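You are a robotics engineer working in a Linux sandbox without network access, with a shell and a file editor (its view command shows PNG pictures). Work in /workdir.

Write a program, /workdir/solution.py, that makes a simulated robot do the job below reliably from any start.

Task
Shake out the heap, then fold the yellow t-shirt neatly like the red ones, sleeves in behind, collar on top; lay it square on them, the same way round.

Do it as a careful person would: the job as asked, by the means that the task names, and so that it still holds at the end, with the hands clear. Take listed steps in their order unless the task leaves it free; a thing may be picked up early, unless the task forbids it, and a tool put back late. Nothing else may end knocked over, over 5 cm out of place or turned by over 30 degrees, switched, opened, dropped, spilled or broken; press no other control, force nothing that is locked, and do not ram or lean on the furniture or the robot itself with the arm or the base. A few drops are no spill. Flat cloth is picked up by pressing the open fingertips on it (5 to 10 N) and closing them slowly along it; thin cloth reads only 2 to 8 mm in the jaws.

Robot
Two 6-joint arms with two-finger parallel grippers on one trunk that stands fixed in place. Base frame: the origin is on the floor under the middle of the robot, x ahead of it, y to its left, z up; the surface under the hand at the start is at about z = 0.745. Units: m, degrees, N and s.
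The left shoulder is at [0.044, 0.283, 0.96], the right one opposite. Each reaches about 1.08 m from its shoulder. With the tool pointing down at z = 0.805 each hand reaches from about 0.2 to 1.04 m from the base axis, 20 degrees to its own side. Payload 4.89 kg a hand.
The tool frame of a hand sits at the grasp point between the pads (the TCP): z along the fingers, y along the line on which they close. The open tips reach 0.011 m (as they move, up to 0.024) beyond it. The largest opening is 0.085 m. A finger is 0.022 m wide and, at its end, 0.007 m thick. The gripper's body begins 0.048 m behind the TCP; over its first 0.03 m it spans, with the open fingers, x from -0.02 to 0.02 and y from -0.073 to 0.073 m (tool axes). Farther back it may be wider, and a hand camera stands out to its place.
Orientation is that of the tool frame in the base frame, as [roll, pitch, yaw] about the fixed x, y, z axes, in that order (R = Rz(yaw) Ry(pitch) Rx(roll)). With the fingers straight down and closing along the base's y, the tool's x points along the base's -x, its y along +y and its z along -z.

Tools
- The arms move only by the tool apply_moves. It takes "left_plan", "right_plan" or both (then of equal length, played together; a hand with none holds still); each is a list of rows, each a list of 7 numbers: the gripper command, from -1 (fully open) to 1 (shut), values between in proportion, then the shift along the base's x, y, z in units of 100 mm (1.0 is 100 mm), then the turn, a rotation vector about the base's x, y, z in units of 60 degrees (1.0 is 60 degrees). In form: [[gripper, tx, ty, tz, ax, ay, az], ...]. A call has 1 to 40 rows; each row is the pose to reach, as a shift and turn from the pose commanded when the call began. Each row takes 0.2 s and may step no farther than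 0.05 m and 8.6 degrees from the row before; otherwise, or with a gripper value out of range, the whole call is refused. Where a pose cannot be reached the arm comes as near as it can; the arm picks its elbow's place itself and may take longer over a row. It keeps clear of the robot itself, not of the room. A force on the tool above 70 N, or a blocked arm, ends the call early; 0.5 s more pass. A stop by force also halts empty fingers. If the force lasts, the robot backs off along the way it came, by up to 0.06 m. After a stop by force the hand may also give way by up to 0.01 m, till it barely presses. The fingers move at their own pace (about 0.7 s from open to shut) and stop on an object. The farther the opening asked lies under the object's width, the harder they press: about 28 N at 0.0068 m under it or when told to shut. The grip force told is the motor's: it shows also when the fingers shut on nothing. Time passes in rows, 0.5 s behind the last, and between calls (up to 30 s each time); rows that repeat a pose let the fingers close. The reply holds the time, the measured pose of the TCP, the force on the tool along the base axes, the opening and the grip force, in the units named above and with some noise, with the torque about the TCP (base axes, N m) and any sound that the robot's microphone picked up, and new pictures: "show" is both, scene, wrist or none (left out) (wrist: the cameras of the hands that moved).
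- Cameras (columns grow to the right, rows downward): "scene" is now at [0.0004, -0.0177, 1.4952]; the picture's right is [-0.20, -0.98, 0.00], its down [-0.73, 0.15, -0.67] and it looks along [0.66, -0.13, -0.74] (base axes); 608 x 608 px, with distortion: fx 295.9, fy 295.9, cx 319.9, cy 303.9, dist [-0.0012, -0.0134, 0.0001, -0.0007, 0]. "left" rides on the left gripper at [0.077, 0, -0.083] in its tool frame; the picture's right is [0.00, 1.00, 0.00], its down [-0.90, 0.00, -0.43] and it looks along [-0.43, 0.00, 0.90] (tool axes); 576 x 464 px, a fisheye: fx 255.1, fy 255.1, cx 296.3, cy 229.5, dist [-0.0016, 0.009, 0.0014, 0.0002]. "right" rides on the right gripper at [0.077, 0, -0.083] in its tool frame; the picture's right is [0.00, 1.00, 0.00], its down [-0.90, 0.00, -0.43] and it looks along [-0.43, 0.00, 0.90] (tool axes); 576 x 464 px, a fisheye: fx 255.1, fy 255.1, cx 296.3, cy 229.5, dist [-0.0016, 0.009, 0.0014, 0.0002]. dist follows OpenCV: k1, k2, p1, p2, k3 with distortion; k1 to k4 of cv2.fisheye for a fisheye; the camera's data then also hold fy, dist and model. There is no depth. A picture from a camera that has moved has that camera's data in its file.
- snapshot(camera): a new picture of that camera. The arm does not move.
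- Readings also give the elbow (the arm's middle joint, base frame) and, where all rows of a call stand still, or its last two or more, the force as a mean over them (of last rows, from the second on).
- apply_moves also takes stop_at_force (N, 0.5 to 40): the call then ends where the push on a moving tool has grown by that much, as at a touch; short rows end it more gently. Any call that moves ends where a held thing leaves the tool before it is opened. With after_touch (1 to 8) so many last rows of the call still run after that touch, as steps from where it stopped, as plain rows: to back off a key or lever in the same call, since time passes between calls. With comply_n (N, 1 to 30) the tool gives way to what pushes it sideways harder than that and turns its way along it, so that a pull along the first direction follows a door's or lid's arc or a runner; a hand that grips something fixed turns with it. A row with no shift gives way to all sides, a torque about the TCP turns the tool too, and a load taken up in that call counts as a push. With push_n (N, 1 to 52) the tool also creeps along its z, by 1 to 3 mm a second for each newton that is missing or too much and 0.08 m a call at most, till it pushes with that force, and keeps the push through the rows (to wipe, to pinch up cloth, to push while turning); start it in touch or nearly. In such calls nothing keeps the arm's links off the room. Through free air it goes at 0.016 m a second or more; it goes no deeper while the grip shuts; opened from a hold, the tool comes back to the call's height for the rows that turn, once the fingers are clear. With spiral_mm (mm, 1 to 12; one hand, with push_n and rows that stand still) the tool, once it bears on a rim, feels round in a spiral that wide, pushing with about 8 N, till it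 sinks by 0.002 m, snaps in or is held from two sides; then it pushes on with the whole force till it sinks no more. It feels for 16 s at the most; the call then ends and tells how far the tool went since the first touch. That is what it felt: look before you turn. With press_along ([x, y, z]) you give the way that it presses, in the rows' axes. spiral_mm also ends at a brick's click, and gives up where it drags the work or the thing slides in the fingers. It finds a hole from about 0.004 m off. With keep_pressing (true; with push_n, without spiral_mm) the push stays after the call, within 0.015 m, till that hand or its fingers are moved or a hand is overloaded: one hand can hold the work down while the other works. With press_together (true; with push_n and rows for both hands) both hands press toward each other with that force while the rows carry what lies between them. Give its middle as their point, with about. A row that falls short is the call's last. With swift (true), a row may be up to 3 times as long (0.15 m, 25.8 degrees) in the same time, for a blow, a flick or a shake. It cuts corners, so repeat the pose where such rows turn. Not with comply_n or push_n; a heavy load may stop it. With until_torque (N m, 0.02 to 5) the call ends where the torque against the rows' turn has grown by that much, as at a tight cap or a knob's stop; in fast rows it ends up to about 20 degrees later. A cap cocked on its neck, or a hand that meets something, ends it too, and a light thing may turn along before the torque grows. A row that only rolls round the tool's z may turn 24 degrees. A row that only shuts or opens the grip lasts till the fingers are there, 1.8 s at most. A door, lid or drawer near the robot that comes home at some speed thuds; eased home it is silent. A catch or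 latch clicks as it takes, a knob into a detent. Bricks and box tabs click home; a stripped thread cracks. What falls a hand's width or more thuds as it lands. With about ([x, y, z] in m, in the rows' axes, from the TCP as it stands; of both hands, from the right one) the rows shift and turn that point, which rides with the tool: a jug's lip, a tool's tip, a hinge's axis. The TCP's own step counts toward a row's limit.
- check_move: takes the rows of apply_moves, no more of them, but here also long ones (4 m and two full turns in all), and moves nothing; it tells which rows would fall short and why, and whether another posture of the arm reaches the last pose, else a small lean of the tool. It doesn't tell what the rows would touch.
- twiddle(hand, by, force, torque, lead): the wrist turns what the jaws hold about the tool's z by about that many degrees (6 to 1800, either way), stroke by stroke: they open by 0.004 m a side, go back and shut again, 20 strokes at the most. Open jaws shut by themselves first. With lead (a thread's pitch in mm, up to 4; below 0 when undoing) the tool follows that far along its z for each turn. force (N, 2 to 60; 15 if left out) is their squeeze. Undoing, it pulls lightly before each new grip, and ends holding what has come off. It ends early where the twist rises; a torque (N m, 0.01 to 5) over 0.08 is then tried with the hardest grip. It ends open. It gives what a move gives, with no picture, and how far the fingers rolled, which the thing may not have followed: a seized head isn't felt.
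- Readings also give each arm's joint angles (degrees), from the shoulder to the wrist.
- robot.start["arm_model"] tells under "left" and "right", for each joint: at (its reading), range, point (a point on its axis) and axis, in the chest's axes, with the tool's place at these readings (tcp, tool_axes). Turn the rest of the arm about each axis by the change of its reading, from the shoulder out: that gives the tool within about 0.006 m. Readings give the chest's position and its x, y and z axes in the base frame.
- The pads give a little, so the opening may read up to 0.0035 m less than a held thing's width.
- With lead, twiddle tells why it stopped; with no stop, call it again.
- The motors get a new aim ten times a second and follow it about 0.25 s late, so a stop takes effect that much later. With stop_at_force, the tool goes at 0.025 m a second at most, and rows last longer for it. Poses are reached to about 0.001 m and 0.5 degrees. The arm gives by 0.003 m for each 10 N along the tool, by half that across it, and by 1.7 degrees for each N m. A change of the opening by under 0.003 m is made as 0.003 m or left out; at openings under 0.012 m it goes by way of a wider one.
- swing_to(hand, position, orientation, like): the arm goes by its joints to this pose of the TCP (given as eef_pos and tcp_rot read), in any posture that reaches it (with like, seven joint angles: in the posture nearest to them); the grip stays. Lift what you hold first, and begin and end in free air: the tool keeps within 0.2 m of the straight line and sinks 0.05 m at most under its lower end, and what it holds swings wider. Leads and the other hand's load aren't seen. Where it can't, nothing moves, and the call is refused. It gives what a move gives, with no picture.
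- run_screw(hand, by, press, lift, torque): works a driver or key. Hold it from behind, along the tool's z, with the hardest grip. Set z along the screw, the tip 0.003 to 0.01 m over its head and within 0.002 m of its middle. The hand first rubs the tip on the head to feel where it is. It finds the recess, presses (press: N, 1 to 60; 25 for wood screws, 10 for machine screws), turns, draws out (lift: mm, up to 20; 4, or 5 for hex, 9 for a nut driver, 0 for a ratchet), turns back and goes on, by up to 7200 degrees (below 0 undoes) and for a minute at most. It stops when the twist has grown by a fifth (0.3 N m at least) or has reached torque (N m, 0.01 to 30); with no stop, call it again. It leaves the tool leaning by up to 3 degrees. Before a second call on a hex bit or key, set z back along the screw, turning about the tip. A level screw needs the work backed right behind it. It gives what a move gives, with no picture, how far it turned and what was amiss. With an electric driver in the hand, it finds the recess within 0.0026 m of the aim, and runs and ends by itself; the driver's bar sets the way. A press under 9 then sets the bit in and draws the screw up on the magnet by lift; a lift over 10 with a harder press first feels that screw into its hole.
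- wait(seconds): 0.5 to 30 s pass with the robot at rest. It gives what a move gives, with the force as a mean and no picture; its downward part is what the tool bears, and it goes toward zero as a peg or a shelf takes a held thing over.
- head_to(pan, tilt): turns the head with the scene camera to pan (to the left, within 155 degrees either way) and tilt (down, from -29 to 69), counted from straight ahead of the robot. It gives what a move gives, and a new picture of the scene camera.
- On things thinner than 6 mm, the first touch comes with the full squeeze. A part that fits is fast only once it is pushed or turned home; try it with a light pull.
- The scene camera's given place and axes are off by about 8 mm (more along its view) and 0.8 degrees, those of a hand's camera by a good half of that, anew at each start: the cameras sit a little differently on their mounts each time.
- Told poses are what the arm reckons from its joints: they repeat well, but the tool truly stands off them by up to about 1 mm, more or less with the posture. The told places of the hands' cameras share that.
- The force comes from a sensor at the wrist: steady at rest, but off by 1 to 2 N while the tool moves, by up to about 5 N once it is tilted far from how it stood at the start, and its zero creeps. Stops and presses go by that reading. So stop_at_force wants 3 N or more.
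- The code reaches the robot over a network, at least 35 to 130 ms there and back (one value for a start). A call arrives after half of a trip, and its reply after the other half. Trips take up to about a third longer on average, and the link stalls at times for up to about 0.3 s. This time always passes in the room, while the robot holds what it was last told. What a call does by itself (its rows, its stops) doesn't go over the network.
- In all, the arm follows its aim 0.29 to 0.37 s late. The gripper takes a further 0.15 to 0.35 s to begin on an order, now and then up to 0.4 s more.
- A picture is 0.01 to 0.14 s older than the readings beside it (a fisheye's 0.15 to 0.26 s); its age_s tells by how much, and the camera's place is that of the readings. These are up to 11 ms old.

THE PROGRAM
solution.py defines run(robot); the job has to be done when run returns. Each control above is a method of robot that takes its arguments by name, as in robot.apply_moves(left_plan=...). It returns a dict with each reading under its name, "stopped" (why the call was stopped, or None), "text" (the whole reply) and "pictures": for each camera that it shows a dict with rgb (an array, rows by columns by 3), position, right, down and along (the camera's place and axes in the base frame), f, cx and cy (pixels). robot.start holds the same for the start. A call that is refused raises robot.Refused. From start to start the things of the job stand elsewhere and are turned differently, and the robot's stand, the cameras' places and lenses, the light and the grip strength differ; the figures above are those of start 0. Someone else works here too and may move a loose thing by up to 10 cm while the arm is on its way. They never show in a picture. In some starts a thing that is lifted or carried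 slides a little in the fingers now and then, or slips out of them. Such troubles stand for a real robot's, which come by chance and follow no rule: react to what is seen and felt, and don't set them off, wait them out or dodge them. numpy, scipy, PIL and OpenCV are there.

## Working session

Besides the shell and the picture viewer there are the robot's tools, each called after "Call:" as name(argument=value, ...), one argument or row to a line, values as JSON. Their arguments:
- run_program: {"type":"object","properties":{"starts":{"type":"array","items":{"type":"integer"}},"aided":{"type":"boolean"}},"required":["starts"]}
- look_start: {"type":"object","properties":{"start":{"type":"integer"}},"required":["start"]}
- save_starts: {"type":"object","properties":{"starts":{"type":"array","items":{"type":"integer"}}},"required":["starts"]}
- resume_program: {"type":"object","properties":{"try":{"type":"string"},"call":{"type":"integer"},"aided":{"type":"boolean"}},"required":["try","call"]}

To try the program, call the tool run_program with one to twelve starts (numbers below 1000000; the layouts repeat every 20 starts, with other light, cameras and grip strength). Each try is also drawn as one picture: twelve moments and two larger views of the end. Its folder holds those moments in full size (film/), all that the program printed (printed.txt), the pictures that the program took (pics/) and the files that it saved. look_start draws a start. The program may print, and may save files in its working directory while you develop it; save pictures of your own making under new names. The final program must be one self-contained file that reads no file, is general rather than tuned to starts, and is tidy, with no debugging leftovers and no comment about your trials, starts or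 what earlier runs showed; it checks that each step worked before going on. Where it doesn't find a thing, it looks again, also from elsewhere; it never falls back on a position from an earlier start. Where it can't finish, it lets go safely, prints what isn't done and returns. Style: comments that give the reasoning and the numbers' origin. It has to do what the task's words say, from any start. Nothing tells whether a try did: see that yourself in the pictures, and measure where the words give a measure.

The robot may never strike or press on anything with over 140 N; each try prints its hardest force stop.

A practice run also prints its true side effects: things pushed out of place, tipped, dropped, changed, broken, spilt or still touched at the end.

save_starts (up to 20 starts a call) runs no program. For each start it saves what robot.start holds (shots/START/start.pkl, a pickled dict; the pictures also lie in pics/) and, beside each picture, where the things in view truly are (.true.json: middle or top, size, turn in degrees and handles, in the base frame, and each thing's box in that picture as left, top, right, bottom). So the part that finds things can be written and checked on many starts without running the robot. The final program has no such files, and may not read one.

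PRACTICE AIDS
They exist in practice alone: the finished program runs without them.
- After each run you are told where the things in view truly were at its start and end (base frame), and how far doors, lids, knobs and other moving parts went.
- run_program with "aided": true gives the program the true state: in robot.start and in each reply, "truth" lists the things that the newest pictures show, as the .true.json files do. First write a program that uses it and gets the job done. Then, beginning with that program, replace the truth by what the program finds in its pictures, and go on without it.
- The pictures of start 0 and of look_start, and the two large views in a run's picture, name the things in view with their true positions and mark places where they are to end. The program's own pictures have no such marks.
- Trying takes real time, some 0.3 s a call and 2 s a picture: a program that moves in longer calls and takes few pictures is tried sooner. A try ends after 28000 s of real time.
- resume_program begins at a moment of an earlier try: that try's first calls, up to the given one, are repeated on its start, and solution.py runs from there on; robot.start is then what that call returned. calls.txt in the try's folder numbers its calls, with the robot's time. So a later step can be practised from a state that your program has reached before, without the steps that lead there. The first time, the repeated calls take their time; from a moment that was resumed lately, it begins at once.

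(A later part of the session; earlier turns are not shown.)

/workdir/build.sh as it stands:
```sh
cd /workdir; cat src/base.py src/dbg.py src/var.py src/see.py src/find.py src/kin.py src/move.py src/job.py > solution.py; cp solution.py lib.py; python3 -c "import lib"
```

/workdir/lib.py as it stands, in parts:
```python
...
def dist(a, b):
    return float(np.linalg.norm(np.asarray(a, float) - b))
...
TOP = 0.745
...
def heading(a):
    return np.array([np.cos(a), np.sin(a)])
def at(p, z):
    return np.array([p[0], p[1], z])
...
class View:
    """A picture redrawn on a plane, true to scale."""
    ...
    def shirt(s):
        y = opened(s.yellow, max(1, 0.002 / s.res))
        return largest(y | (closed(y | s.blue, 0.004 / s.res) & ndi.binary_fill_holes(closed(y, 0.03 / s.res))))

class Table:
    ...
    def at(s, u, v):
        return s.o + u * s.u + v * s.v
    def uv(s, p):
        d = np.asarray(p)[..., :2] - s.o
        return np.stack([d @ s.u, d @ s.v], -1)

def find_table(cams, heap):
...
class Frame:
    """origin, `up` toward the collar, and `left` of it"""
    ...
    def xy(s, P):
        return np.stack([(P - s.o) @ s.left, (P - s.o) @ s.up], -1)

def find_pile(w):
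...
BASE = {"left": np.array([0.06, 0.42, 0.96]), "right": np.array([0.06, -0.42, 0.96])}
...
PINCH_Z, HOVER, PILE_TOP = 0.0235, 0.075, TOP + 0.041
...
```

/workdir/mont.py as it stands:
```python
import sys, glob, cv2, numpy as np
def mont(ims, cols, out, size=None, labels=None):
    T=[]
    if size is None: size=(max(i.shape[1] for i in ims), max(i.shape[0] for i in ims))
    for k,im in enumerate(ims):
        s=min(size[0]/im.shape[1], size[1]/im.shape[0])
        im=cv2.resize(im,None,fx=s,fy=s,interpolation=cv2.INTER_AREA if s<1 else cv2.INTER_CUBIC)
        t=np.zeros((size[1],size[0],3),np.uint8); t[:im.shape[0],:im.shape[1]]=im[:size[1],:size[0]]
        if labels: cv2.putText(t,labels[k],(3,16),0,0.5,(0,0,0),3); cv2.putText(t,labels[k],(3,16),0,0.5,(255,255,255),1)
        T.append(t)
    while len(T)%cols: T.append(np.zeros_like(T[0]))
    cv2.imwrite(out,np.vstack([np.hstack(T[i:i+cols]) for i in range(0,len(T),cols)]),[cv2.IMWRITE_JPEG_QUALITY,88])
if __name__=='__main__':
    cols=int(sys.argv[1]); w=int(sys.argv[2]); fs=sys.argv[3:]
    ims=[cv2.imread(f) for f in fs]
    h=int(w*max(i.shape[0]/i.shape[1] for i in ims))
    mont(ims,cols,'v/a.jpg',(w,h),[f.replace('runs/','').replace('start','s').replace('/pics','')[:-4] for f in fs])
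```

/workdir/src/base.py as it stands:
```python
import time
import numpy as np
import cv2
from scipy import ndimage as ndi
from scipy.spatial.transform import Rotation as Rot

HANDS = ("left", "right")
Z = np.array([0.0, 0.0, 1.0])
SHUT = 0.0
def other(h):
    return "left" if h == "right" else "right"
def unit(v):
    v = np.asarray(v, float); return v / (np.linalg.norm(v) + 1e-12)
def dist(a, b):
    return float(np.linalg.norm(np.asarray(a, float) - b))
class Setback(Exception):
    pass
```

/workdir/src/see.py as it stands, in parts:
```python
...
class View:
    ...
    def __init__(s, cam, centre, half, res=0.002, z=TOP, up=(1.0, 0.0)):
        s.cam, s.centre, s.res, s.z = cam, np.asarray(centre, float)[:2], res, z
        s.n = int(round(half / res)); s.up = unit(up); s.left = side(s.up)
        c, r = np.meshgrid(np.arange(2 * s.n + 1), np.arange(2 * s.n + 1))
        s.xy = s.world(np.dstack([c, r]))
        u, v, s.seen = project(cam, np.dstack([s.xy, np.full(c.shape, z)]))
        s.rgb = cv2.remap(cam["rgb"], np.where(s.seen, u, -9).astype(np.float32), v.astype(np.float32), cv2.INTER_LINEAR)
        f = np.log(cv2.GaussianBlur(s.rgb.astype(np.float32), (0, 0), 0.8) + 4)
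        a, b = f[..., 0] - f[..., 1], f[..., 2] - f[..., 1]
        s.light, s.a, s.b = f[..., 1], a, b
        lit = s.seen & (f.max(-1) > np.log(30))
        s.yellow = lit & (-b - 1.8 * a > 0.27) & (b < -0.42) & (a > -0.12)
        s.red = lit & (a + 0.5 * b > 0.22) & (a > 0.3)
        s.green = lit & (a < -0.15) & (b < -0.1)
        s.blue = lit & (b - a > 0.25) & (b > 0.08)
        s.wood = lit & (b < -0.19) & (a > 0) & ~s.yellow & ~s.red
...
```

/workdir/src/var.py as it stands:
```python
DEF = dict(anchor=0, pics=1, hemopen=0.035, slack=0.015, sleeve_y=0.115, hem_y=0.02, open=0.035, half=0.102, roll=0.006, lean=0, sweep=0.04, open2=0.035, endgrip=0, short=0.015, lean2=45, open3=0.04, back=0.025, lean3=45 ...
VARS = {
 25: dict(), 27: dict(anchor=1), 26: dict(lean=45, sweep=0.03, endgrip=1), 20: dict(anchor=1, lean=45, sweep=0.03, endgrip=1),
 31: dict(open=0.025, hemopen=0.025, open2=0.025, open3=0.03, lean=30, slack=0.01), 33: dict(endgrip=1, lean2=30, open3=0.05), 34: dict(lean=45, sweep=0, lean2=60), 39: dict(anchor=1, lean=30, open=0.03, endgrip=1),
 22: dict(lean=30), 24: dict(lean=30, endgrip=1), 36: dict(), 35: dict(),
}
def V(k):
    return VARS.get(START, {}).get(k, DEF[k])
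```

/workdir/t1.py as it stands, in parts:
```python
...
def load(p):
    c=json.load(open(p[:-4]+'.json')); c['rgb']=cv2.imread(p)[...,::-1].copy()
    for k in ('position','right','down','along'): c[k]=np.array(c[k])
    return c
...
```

View /workdir/v/b.jpg

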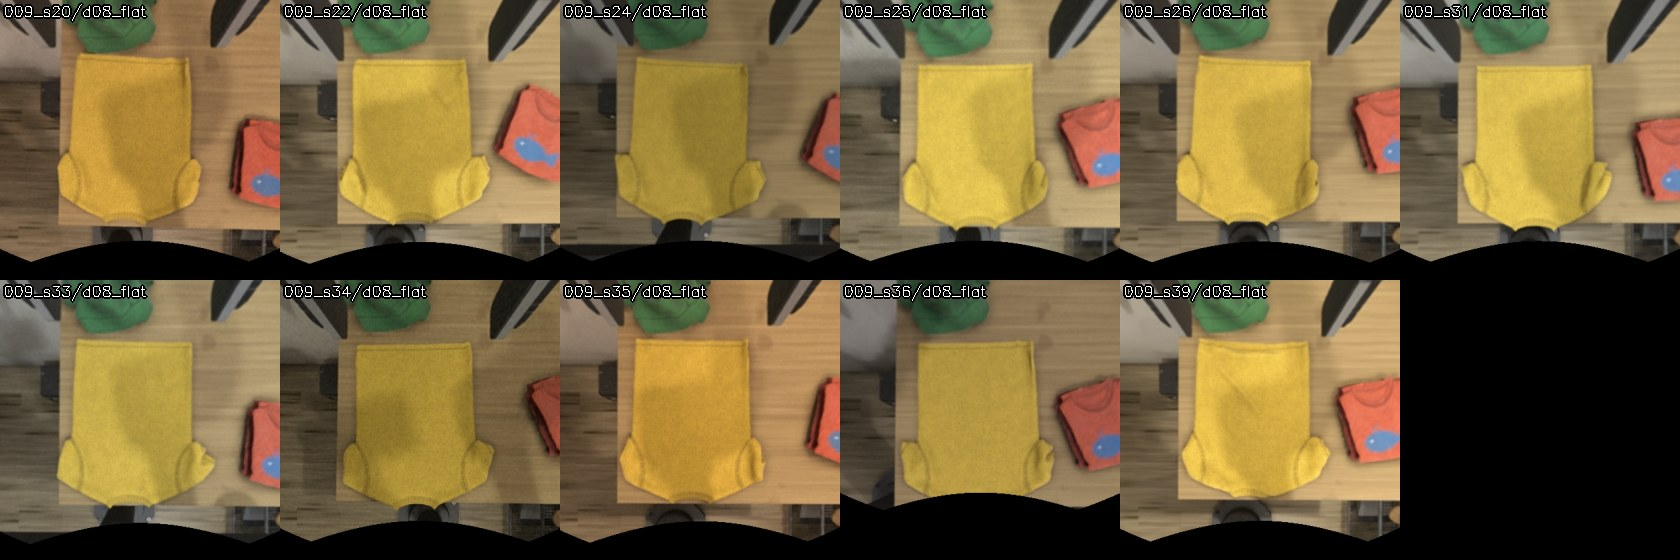

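View /workdir/v/a.jpg

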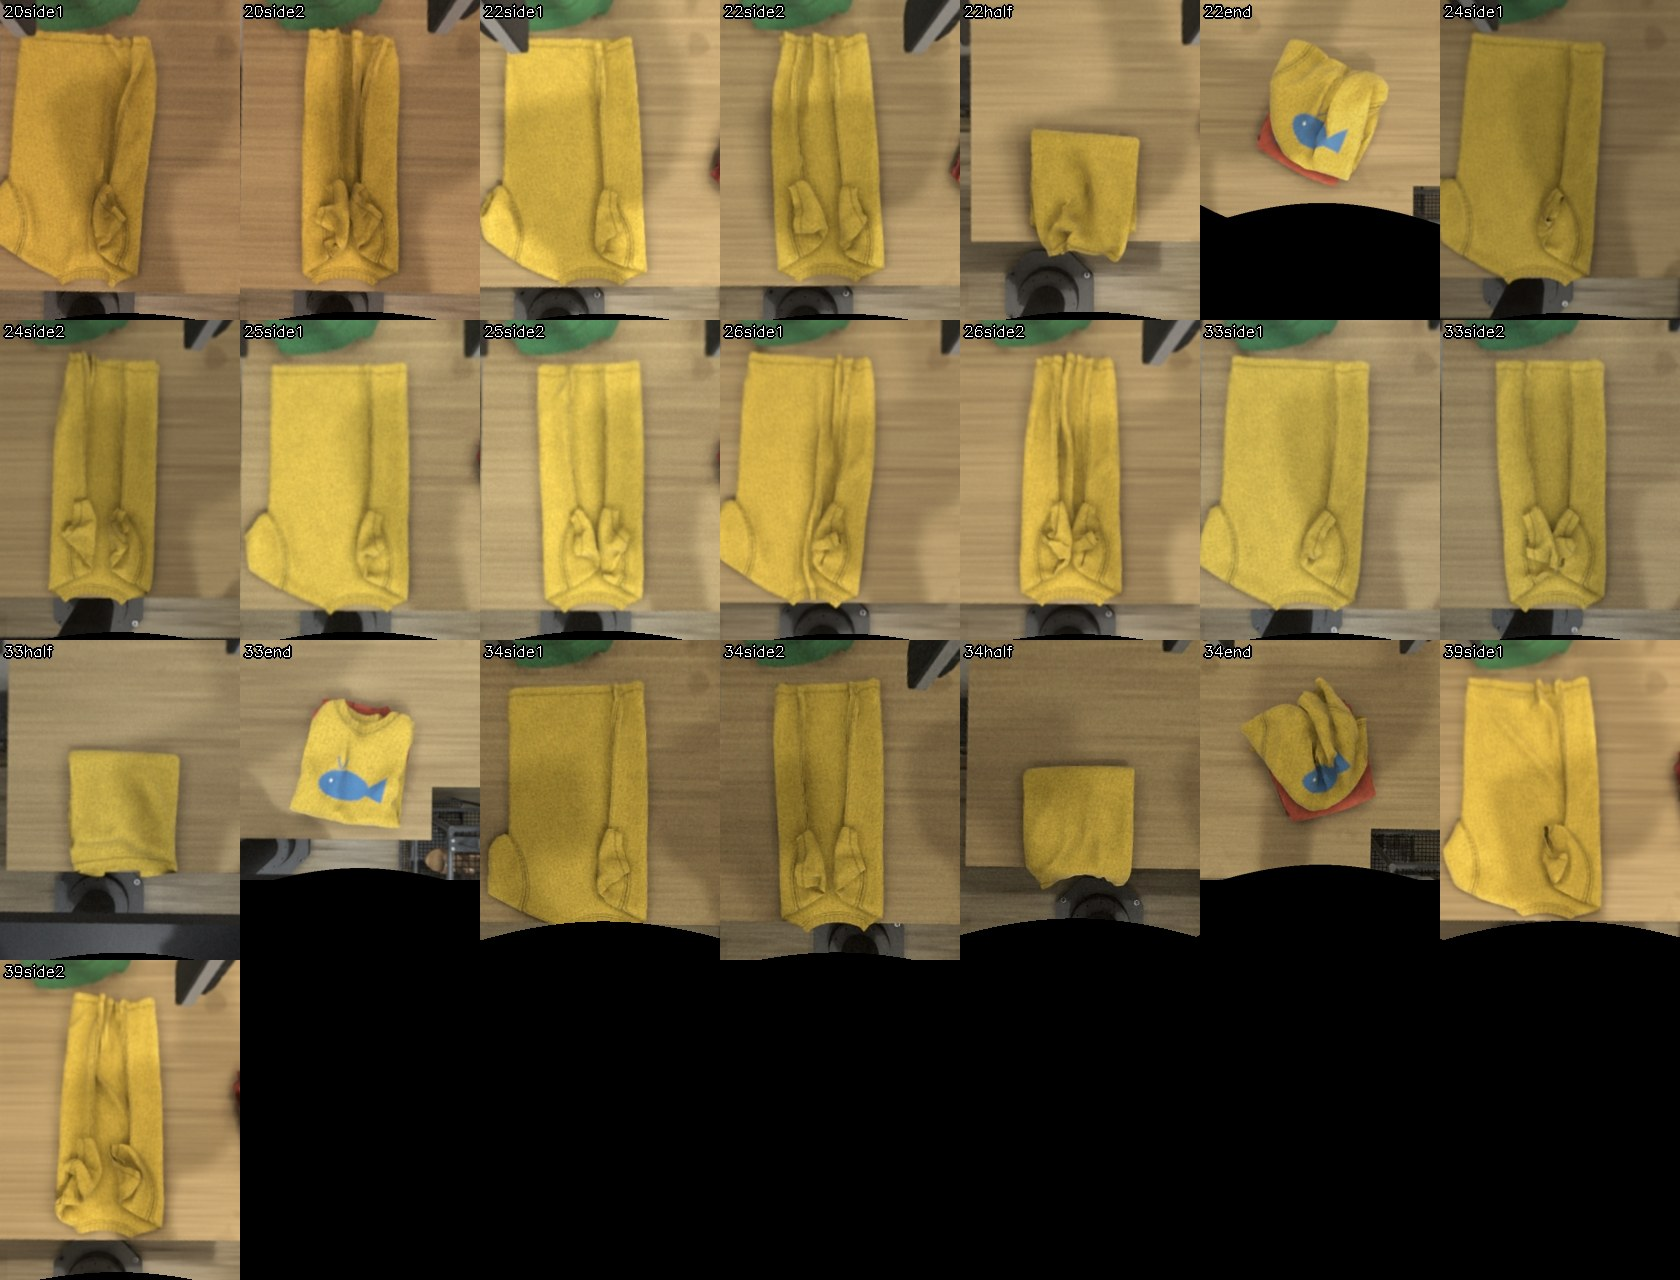

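View /workdir/runs/009_start33/film.png

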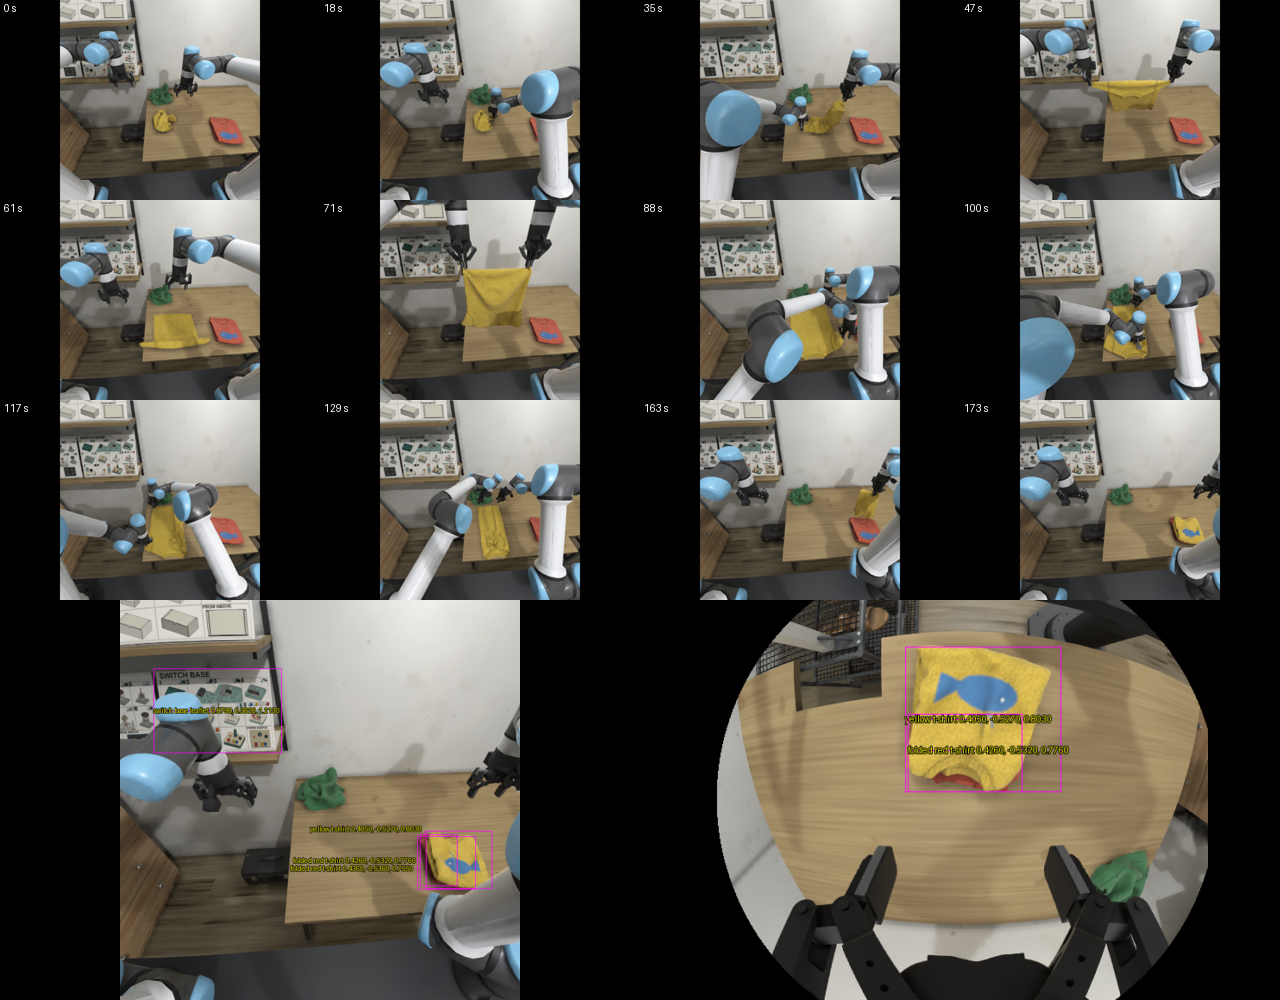

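```bash
cd /workdir && sed -n '/TRUTH flat/,$p' runs/009_start33/log.txt | cut -c1-250; ls runs/009_start33/pics/*.png | xargs -n1 basename | tr '\n' ' '
```

```text
TRUTH flat open 0.95 top 0.77 [[0.736, 0.064, 0.747], [0.728, -0.274, 0.747], [0.374, -0.329, 0.746], [0.355, 0.067, 0.749]] [0.259, -0.093, 0.747] box [[0.331, 0.119, 0.752], [0.323, -0.305, 0.747], [0.728, -0.274, 0.747], [0.736, 0.064, 0.747]]
flat [0.738, -0.103] [-1.0, 0.018] 0.504 0.355
  options [0.08, 0.43]
   mv t=88.1 r=555 14 ('l', [0.3451, -0.3215, 0.8436], [-20.0, 0.0], [0.5, 0.7, -0.9], 0.0351) ('r', [0.7144, -0.2653, 0.844], [-10.0, 0.0], [0.6, -0.1, -0.5], 0.0351)  
  aim [0.0, 0.016]
  aim [0.0, 0.004]
   mv t=89.7 r=559 4 ('l', [0.346, -0.3064, 0.7712], [-10.0, 0.0], [-0.5, -0.2, 1.4], 0.0351) ('r', [0.7146, -0.2603, 0.7703], [0.0, 0.0], [-0.1, -0.3, 3.0], 0.0351)  
   mv t=90.6 r=565 1 ('l', [0.3459, -0.3065, 0.7708], [-10.0, 0.0], [-0.7, -0.1, 3.7], 0.0351) ('r', [0.7146, -0.2603, 0.7701], [0.0, 0.0], [-0.3, -0.6, 4.3], 0.0351)  
   mv t=96.4 r=615 1 ('l', [0.3466, -0.3063, 0.7718], [-10.0, 0.0], [-0.7, 1.1, 6.6], 0.0039) ('r', [0.715, -0.2597, 0.7714], [0.0, 0.0], [-0.1, 1.4, 6.5], 0.0033)  
   mv t=99.6 r=640 12 ('l', [0.3491, -0.1132, 0.783], [0.0, 0.0], [-0.3, -0.2, 0.1], 0.0027) ('r', [0.716, -0.174, 0.7834], [0.0, 0.0], [-0.8, 0.6, 0.2], 0.0033)  
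   mv t=101.4 r=649 1 ('l', [0.3491, -0.1132, 0.7829], [0.0, 0.0], [-0.1, -0.3, -0.1], 0.0201) ('r', [0.7159, -0.174, 0.7834], [0.0, 0.0], [-0.4, 0.4, 0.3], 0.0201)  
   mv t=102.3 r=654 1 ('l', [0.3495, -0.0738, 0.7807], [0.0, 0.0], [0.2, 0.6, 0.3], 0.0201) ('r', [0.7165, -0.1333, 0.7806], [0.0, 0.0], [0.3, 0.2, -0.6], 0.0204)  
   mv t=105.3 r=662 11 ('l', [0.4532, 0.2273, 1.1005], [0.0, 0.0], [-0.2, -0.6, 0.0], 0.0852) ('r', [0.5019, -0.1233, 1.1402], [0.0, 0.0], [-0.3, 0.5, -0.3], 0.0849)  
TRUTH side1 open 0.74 top 0.783 [[0.743, 0.054, 0.747], [0.728, -0.144, 0.757], [0.358, -0.117, 0.759], [0.362, 0.066, 0.748]] [0.263, -0.095, 0.747] box [[0.266, -0.188, 0.754], [0.736, -0.208, 0.749], [0.743, 0.054, 0.747], [0.339, 0.118, 0.753]]
  options [0.0, 0.18]
   mv t=108.3 r=665 10 ('l', [0.353, 0.1111, 0.8436], [0.0, 0.0], [0.2, -0.8, -0.2], 0.0351) ('r', [0.7304, 0.0437, 0.8438], [0.0, 0.0], [-0.2, -0.2, -0.6], 0.0351)  
  aim [-0.0, -0.004]
  aim [-0.0, -0.002]
   mv t=109.9 r=669 4 ('l', [0.3535, 0.1072, 0.7712], [0.0, 0.0], [0.2, 0.3, 5.5], 0.0357) ('r', [0.7309, 0.0425, 0.7705], [0.0, 0.0], [0.3, 0.3, 2.2], 0.0351)  
   mv t=110.8 r=675 1 ('l', [0.3537, 0.107, 0.7711], [0.0, 0.0], [-1.0, 0.4, 6.0], 0.0357) ('r', [0.7309, 0.0427, 0.7703], [0.0, 0.0], [0.3, 0.2, 3.7], 0.0357)  
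   mv t=116.6 r=721 1 ('l', [0.3533, 0.1063, 0.7721], [0.0, 0.0], [-0.5, -0.9, 8.2], 0.0033) ('r', [0.731, 0.0418, 0.7713], [0.0, 0.0], [-0.4, -0.2, 6.4], 0.0048)  
   mv t=119.8 r=749 12 ('l', [0.3499, -0.0715, 0.7834], [0.0, 0.0], [-0.2, 0.0, 1.3], 0.0033) ('r', [0.7301, -0.0218, 0.7829], [0.0, 0.0], [-0.7, 0.1, 1.2], 0.0027)  
   mv t=121.2 r=757 1 ('l', [0.3498, -0.0715, 0.7833], [0.0, 0.0], [-0.1, 0.2, 0.4], 0.0204) ('r', [0.7301, -0.0218, 0.7828], [0.0, 0.0], [-0.4, 0.1, 0.8], 0.0201)  
   mv t=122.1 r=764 1 ('l', [0.3492, -0.1118, 0.7803], [0.0, 0.0], [0.2, 0.4, -0.3], 0.0204) ('r', [0.7286, -0.0618, 0.7807], [0.0, 0.0], [-0.1, 0.4, -0.3], 0.0201)  
   mv t=125.3 r=773 12 ('l', [0.4532, 0.2273, 1.1002], [0.0, 0.0], [-0.1, -0.4, 0.1], 0.0852) ('r', [0.5018, -0.124, 1.1403], [0.0, 0.0], [0.0, -0.4, -0.7], 0.0852)  
TRUTH side2 open 0.54 top 0.781 [[0.732, -0.054, 0.758], [0.728, -0.133, 0.757], [0.366, -0.143, 0.756], [0.35, -0.072, 0.754]] [0.262, -0.109, 0.747] box [[0.26, -0.025, 0.75], [0.271, -0.203, 0.752], [0.729, -0.204, 0.747], [0.733, 0.008, 0.754]]
strip [0.742, -0.1] [-1.0, -0.03] 0.503 [0.215, 0.218, 0.216, 0.207, 0.205, 0.194]
  options [7.54, 1.46]
   strain 0.954 [{'left': ([0.73, -0.01, 0.77], [-1.0, 20.0]), 'right': ([0.73, -0.19, 0.77], [-0.0, 15.0])}]
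   mv t=129.3 r=779 16 ('l', [0.7284, -0.0103, 0.8455], [-1.0, 35.0], [0.8, 2.6, -1.8], 0.0351) ('r', [0.7281, -0.1925, 0.8458], [-1.0, 35.0], [1.7, -0.7, -0.8], 0.0348)  
  aim [-0.001, -0.001]
  aim [-0.005, 0.004]
   mv t=131.0 r=784 5 ('l', [0.7279, -0.0107, 0.7734], [-1.0, 20.0], [0.1, 1.2, 0.7], 0.0357) ('r', [0.7226, -0.1886, 0.7734], [-0.0, 15.0], [-0.6, 0.3, 1.5], 0.0351)  
   mv t=132.0 r=789 1 ('l', [0.7279, -0.0108, 0.7729], [-1.0, 20.0], [0.2, 1.8, 2.9], 0.0357) ('r', [0.7227, -0.1886, 0.7732], [-0.0, 15.0], [-0.5, 0.3, 4.1], 0.0351)  
   mv t=133.6 r=803 1 ('l', [0.7277, -0.0112, 0.774], [-1.0, 20.0], [0.1, 0.7, 3.7], 0.0033) ('r', [0.7232, -0.1887, 0.7739], [-0.0, 15.0], [0.0, -0.2, 5.6], 0.0039)  
   mv t=138.8 r=861 22 ('l', [0.2719, -0.0245, 0.7937], [30.0, 1.0], [-0.2, -0.1, 0.7], 0.0027) ('r', [0.2763, -0.2024, 0.7934], [-0.0, -10.0], [0.7, 0.9, 0.5], 0.0039)  
   mv t=140.3 r=870 1 ('l', [0.2717, -0.0245, 0.7936], [30.0, 1.0], [-0.4, 0.3, 0.7], 0.0249) ('r', [0.2762, -0.2024, 0.7934], [-0.0, -10.0], [0.0, 0.4, 0.3], 0.0249)  
   mv t=141.4 r=877 1 ('l', [0.2322, -0.0257, 0.7958], [30.0, 1.0], [0.5, 0.5, -0.4], 0.0249) ('r', [0.236, -0.2036, 0.7958], [-0.0, -10.0], [-0.1, 0.1, 0.4], 0.0249)  
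   mv t=145.4 r=883 16 ('l', [0.4532, 0.2273, 1.1005], [10.0, 0.0], [-0.1, -0.4, -0.2], 0.0849) ('r', [0.3939, -0.1118, 1.1396], [0.0, 0.0], [-0.4, 0.2, -0.6], 0.0852)  
TRUTH half open 0.28 top 0.782 [[0.241, -0.069, 0.747], [0.242, -0.162, 0.745], [0.366, -0.14, 0.754], [0.357, -0.069, 0.754]] [0.268, -0.099, 0.747] box [[0.254, -0.02, 0.761], [0.248, -0.218, 0.752], [0.482, -0.214, 0.757], [0.487, -0.014, 0.757]]
packet [0.368, -0.117] -181.77 [0.216, 0.245] out [0.005, 0.002, 0.002, 0.007]
   mv t=148.4 r=887 10 ('r', [0.4621, -0.5299, 1.0802], [0.0, 0.0], [0.5, -0.2, -0.4], 0.0852)  
TRUTH pile open 0.28 top 0.782 [[0.241, -0.069, 0.747], [0.242, -0.162, 0.745], [0.366, -0.14, 0.754], [0.357, -0.069, 0.754]] [0.268, -0.099, 0.747] box [[0.254, -0.02, 0.761], [0.248, -0.218, 0.752], [0.482, -0.214, 0.757], [0.487, -0.014, 0.757]]
pile [0.427, -0.538] [0.992, -0.127] [0.209, 0.236]
   mv t=151.6 r=890 12 ('r', [0.4695, -0.1202, 0.8457], [0.0, 0.0], [-0.7, -0.2, -0.5], 0.0504)  
  aim [-0.005, 0.0]
   mv t=153.1 r=901 4 ('r', [0.4644, -0.12, 0.7722], [0.0, 0.0], [-0.2, 0.1, 2.8], 0.0504)  
   mv t=156.1 r=947 1 ('r', [0.4647, -0.1196, 0.7728], [0.0, 0.0], [-0.1, 0.2, 5.5], 0.0048)  
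   mv t=163.0 r=1002 31 ('r', [0.5556, -0.5554, 1.045], [0.0, 0.0], [-0.1, -0.2, -0.4], 0.0045)  
   mv t=166.6 r=1034 14 ('r', [0.3351, -0.5273, 0.8226], [0.0, 20.0], [2.4, -1.6, 2.3], 0.0048)  
   mv t=168.1 r=1046 1 ('r', [0.3342, -0.5264, 0.8218], [0.0, 20.0], [0.4, -0.3, -0.6], 0.0297)  
   mv t=169.2 r=1055 2 ('r', [0.2854, -0.5202, 0.8407], [0.0, 20.0], [0.8, 0.4, -0.7], 0.0297)  
   mv t=172.8 r=1061 14 ('r', [0.4666, -0.5386, 1.0805], [0.0, 0.0], [-0.2, 0.0, -0.3], 0.0852)  
TRUTH end open 0.25 top 0.834 [[0.514, -0.512, 0.801], [0.487, -0.592, 0.812], [0.411, -0.554, 0.804], [0.45, -0.485, 0.804]] [0.509, -0.557, 0.796] box [[0.295, -0.616, 0.81], [0.496, -0.645, 0.796], [0.52, -0.46, 0.793], [0.325, -0.414, 0.814]]
packet [0.417, -0.527] -9.775 [0.219, 0.241] out [0.005, 0.003, 0.008, 0.01]
000_left.png 000_right.png 000_scene.png 001_left.png 001_right.png 002_right.png 007_right.png 013_left.png 015_left.png 020_left.png 029_left.png 032_left.png 032_right.png 034_left.png 034_right.png 038_left.png 038_right.png 042_scene.png 046_left.png 046_right.png 047_left.png 047_right.png 051_left.png 051_right.png 053_left.png 053_right.png 053_scene.png 056_left.png 056_right.png 058_left.png 058_right.png 061_left.png 061_right.png 063_left.png 063_right.png 063_scene.png 066_left.png 066_right.png 067_left.png 067_right.png 071_left.png 071_right.png 072_left.png 072_right.png 072_scene.png 075_left.png 075_right.png 076_right.png 078_right.png 080_right.png 081_right.png 081_scene.png 082_right.png 082_scene.png 085_right.png 
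```

```bash
cd /workdir && for s in 33 22 34; do ls runs/009_start$s/pics/*.png | tail -n 14 | xargs -n1 basename | tr '\n' ' '; echo; done; python3 - <<'E'
import glob,cv2
from mont import mont
ims=[];labs=[]
for s in (33,22,34):
    fs=sorted(glob.glob('runs/009_start%d/pics/*_right.png'%s))[-8:]
    fs=[fs[0],fs[1],fs[4],fs[5],fs[6],fs[7]]
    for f in fs: ims.append(cv2.imread(f)); labs.append(str(s)+f[-14:-4])
mont(ims,4,'v/a.jpg',(430,346),labs)
E
```

```text
071_right.png 072_left.png 072_right.png 072_scene.png 075_left.png 075_right.png 076_right.png 078_right.png 080_right.png 081_right.png 081_scene.png 082_right.png 082_scene.png 085_right.png 
068_right.png 070_left.png 070_right.png 070_scene.png 073_left.png 073_right.png 074_right.png 076_right.png 078_right.png 080_right.png 080_scene.png 081_right.png 081_scene.png 084_right.png 
066_right.png 067_left.png 067_right.png 067_scene.png 070_left.png 070_right.png 071_right.png 073_right.png 075_right.png 076_right.png 076_scene.png 077_right.png 077_scene.png 080_right.png 
```

View /workdir/v/a.jpg

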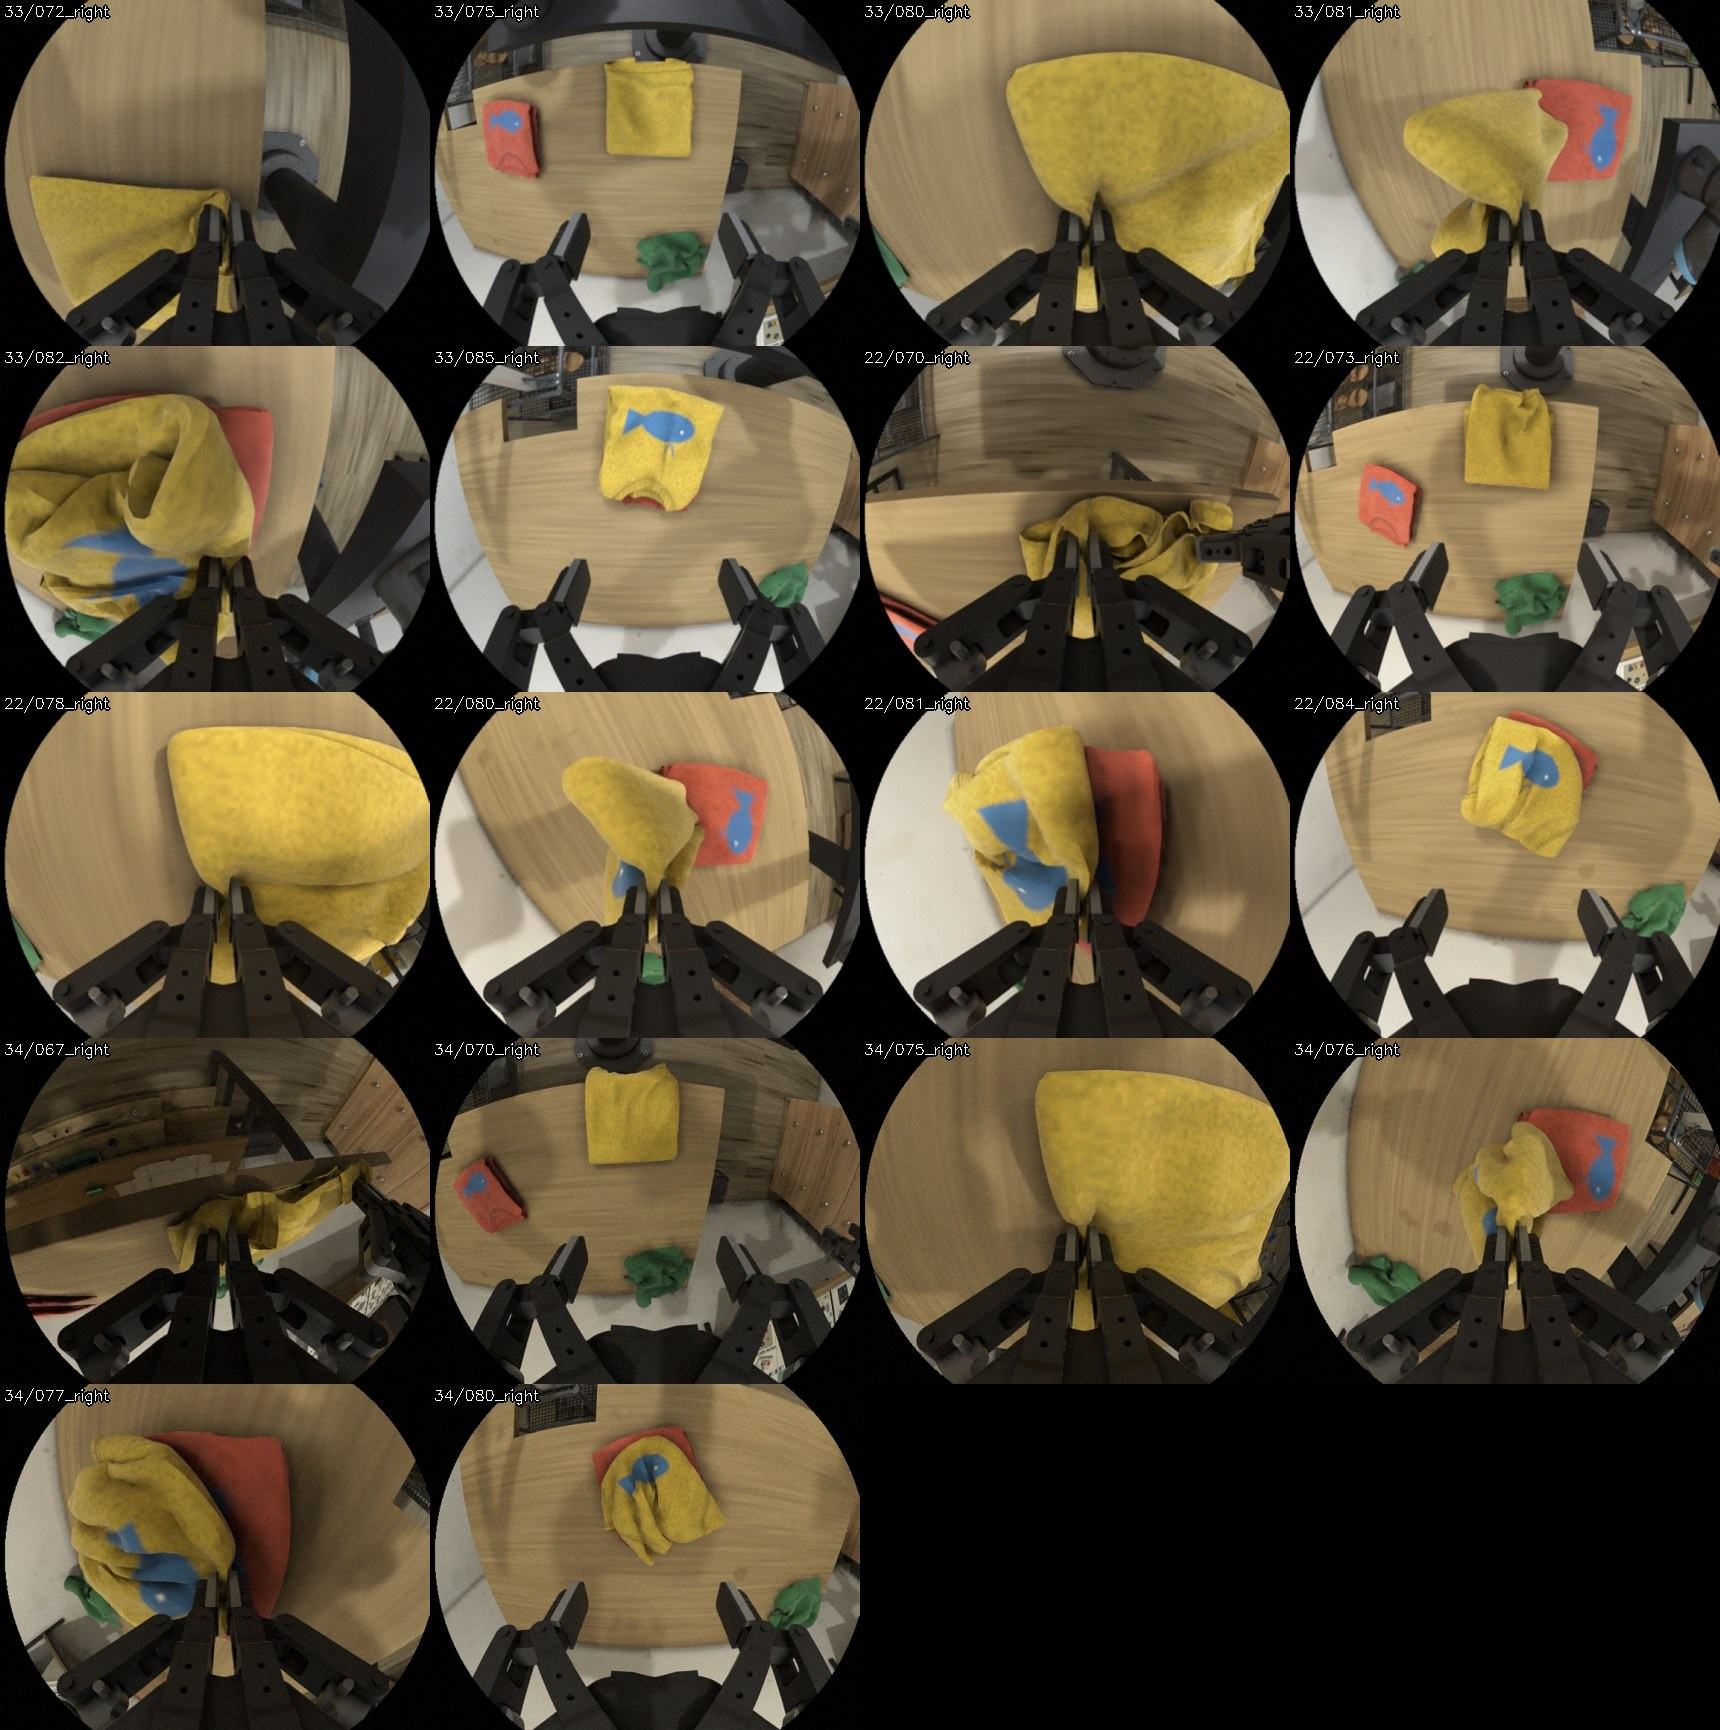

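```bash
cd /workdir && cat > t2.py <<'E'
from lib import *
import pickle, json, glob
rows={}
for s in range(20):
    st=pickle.load(open(f'shots/{s}/start.pkl','rb'))
    piles=[]
    for f in glob.glob(f'shots/{s}/pics/*.true.json')+glob.glob(f'shots/{s}/*.true.json'):
        t=json.load(open(f)); t=t if isinstance(t,list) else t.get('things',t)
        piles+=[x for x in t if 'red t-shirt' in x['name']]
    cams=list(st['pictures'].values())
    w=View(st['pictures']['scene'],[0.65,-0.1],0.7,0.004,TOP+0.03); heap=w.xy[w.shirt()].mean(0)
    T,q=find_table(cams,heap)
    if s==0: print(piles[0])
    P=None
    if piles:
        p=max(piles,key=lambda x:x.get('middle',x.get('top'))[2]); c=np.array(p.get('middle'))[:2]; yaw=[v for k,v in p.items() if 'turn' in k or 'yaw' in k][0]
        P=Frame(c,heading(np.radians(yaw+90)))
    rows[s]=dict(o=T.o,a=T.angle,heap=heap,pile=None if P is None else (P.o,P.up))
    if P is None: print(s,'none',T.o.round(2)); continue
    d=lambda x,y,h='left':round(dist(P.at(x,y),BASE[h][:2]),2)
    print(s,T.o.round(2),round(np.degrees(T.angle)),'pile',P.o.round(2),'uv',T.uv(P.o).round(2),'yaw',round(np.degrees(np.arctan2(P.up[1],P.up[0])-T.angle)),'L: farleft',d(.1,.12),'nearleft',d(.1,-.12),'nearright',d(-.1,-.12),'R:',d(-.1,.12,'right'),d(-.1,-.12,'right'),d(.1,-.12,'right'))
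pickle.dump(rows,open('layouts.pkl','wb'))
E
python3 t2.py
```

```text
Traceback (most recent call last):
  File "/workdir/t2.py", line 13, in <module>
    if s==0: print(piles[0])
                   ~~~~~^^^
IndexError: list index out of range
```

```bash
cd /workdir && find shots/0 -type f | head; python3 -c "
import json,glob
for f in glob.glob('shots/0/**/*.true.json',recursive=True): print(f,str(json.load(open(f)))[:900])"
```

```text
shots/0/start.pkl
shots/0/pics/000_scene.png
shots/0/pics/000_left.json
shots/0/pics/000_left.png
shots/0/pics/000_scene.json
shots/0/pics/000_scene.true.json
shots/0/pics/000_right.true.json
shots/0/pics/000_right.png
shots/0/pics/000_left.true.json
shots/0/pics/000_right.json
shots/0/pics/000_scene.true.json {'time_s': 0.0, 'things': [{'name': 'yellow t-shirt', 'centre': [0.667, -0.001, 0.777], 'corners': [[0.565, 0.004, 0.765], [0.705, -0.121, 0.75], [0.791, 0.006, 0.755], [0.605, 0.076, 0.789]], 'top_z': 0.837, 'own_corners': [[0.635, 0.05, 0.746], [0.692, 0.011, 0.746], [0.681, -0.107, 0.748], [0.639, -0.036, 0.746]], 'lies_open': 0.18, 'neck': [0.639, -0.023, 0.804], 'box': [248, 277, 308, 329]}, {'name': 'switch base leaflet', 'centre': [0.979, 0.362, 1.213], 'size': [0.42, 0.193, 0.265], 'yaw': -90.0, 'tilt': 0, 'foot_top_z': [1.08, 1.345], 'box': [6, 69, 207, 206]}]}
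shots/0/pics/000_right.true.json {'time_s': 0.0, 'things': [{'name': 'yellow t-shirt', 'centre': [0.667, -0.001, 0.777], 'corners': [[0.565, 0.004, 0.765], [0.705, -0.121, 0.75], [0.791, 0.006, 0.755], [0.605, 0.076, 0.789]], 'top_z': 0.837, 'own_corners': [[0.635, 0.05, 0.746], [0.692, 0.011, 0.746], [0.681, -0.107, 0.748], [0.639, -0.036, 0.746]], 'lies_open': 0.18, 'neck': [0.639, -0.023, 0.804], 'box': [335, 184, 440, 288]}, {'name': 'switch base leaflet', 'centre': [0.979, 0.362, 1.213], 'size': [0.42, 0.193, 0.265], 'yaw': -90.0, 'tilt': 0, 'foot_top_z': [1.08, 1.345], 'box': [446, 376, 567, 468]}]}
shots/0/pics/000_left.true.json {'time_s': 0.0, 'things': [{'name': 'yellow t-shirt', 'centre': [0.667, -0.001, 0.777], 'corners': [[0.565, 0.004, 0.765], [0.705, -0.121, 0.75], [0.791, 0.006, 0.755], [0.605, 0.076, 0.789]], 'top_z': 0.837, 'own_corners': [[0.635, 0.05, 0.746], [0.692, 0.011, 0.746], [0.681, -0.107, 0.748], [0.639, -0.036, 0.746]], 'lies_open': 0.18, 'neck': [0.639, -0.023, 0.804], 'box': [128, 123, 218, 244]}, {'name': 'switch base leaflet', 'centre': [0.979, 0.362, 1.213], 'size': [0.42, 0.193, 0.265], 'yaw': -90.0, 'tilt': 0, 'foot_top_z': [1.08, 1.345], 'box': [398, 402, 492, 496]}]}
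```

```bash
cd /workdir && python3 - <<'E'
s=open('src/see.py').read()
s=s.replace("(a + 0.5 * b > 0.22) & (a > 0.3)","(a + 0.5 * b > 0.14) & (a > 0.24)")
open('src/see.py','w').write(s)
s=open('t2.py').read()
s=s.replace("    if s==0: print(piles[0])\n","").replace("x.get('middle',x.get('top'))[2]","x['centre'][2]").replace("p.get('middle')","p['centre']")
s=s.replace("    rows[s]=","""    if P is None:
        for c in cams:
            P=P or find_pile(View(c,T.at(0.25,0.62),0.35,0.002,PILE_TOP-0.006))
    if s in (0,): P=Frame([0.543,-0.503],heading(np.radians(-8)))
    if s in (13,): P=Frame([0.426,-0.532],heading(np.radians(-8)))
    if s in (15,): P=Frame([0.687,-0.619],heading(np.radians(-15)))
    rows[s]=""")
open('t2.py','w').write(s)
E
sh build.sh; python3 t2.py
```

```text
0 [0.35 0.11] 0 pile [ 0.54 -0.5 ] uv [0.19 0.62] yaw -8 L: farleft 1.04 nearleft 0.89 nearright 1.06 R: 0.62 0.39 0.38
1 [0.45 0.22] 0 pile [ 0.64 -0.44] uv [0.2  0.65] yaw -13 L: farleft 1.07 nearleft 0.88 nearright 1.03 R: 0.69 0.45 0.5
2 [0.4  0.08] 0 pile [ 0.66 -0.51] uv [0.26 0.58] yaw -25 L: farleft 1.17 nearleft 0.95 nearright 1.07 R: 0.71 0.47 0.54
3 [0.4  0.07] -1 pile [ 0.64 -0.59] uv [0.26 0.65] yaw 28 L: farleft 1.07 nearleft 1.06 nearright 1.26 R: 0.76 0.61 0.45
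4 [0.23 0.11] 0 pile [ 0.48 -0.57] uv [0.24 0.69] yaw -25 L: farleft 1.11 nearleft 0.92 nearright 1.07 R: 0.57 0.33 0.35
5 [0.3  0.16] 0 pile [ 0.55 -0.43] uv [0.25 0.59] yaw 18 L: farleft 0.92 nearleft 0.87 nearright 1.07 R: 0.64 0.43 0.35
6 [0.39 0.17] 0 pile [ 0.67 -0.47] uv [0.27 0.64] yaw 12 L: farleft 1.04 nearleft 0.95 nearright 1.14 R: 0.76 0.55 0.47
7 [0.35 0.21] 0 pile [ 0.61 -0.39] uv [0.26 0.6 ] yaw 30 L: farleft 0.9 nearleft 0.88 nearright 1.08 R: 0.7 0.51 0.4
8 [0.19 0.17] 0 pile [ 0.46 -0.5 ] uv [0.27 0.66] yaw 13 L: farleft 0.93 nearleft 0.89 nearright 1.08 R: 0.56 0.37 0.26
9 [ 0.44 -0.18] 0 pile [ 0.66 -0.85] uv [0.22 0.67] yaw 27 L: farleft 1.31 nearleft 1.31 nearright 1.51 R: 0.89 0.79 0.6
10 [0.24 0.41] 0 pile [ 0.43 -0.21] uv [0.19 0.63] yaw -14 L: farleft 0.76 nearleft 0.58 nearright 0.74 R: 0.47 0.27 0.43
11 [0.4  0.18] 0 pile [ 0.59 -0.47] uv [0.18 0.65] yaw 8 L: farleft 1.0 nearleft 0.9 nearright 1.1 R: 0.68 0.46 0.4
12 [0.19 0.06] 0 pile [ 0.39 -0.62] uv [0.2  0.68] yaw -19 L: farleft 1.09 nearleft 0.94 nearright 1.11 R: 0.53 0.31 0.26
13 [0.26 0.12] 0 pile [ 0.43 -0.53] uv [0.16 0.65] yaw -8 L: farleft 1.0 nearleft 0.88 nearright 1.06 R: 0.52 0.3 0.26
14 [0.35 0.32] 0 pile [ 0.61 -0.37] uv [0.26 0.69] yaw 20 L: farleft 0.91 nearleft 0.84 nearright 1.04 R: 0.7 0.48 0.42
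15 [0.45 0.06] 0 pile [ 0.69 -0.62] uv [0.23 0.68] yaw -16 L: farleft 1.24 nearleft 1.06 nearright 1.21 R: 0.79 0.55 0.54
16 none [ 0.37 -0.09]
17 [0.4  0.02] 0 pile [ 0.64 -0.63] uv [0.24 0.65] yaw -2 L: farleft 1.18 nearleft 1.05 nearright 1.23 R: 0.76 0.55 0.47
18 [ 0.37 -0.1 ] 45 pile [ 0.94 -0.38] uv [0.2  0.61] yaw -17 L: farleft 1.15 nearleft 1.06 nearright 1.26 R: 1.04 0.83 0.73
19 [0.45 0.12] 0 pile [ 0.68 -0.47] uv [0.23 0.59] yaw 13 L: farleft 1.05 nearleft 0.95 nearright 1.14 R: 0.77 0.55 0.48
```

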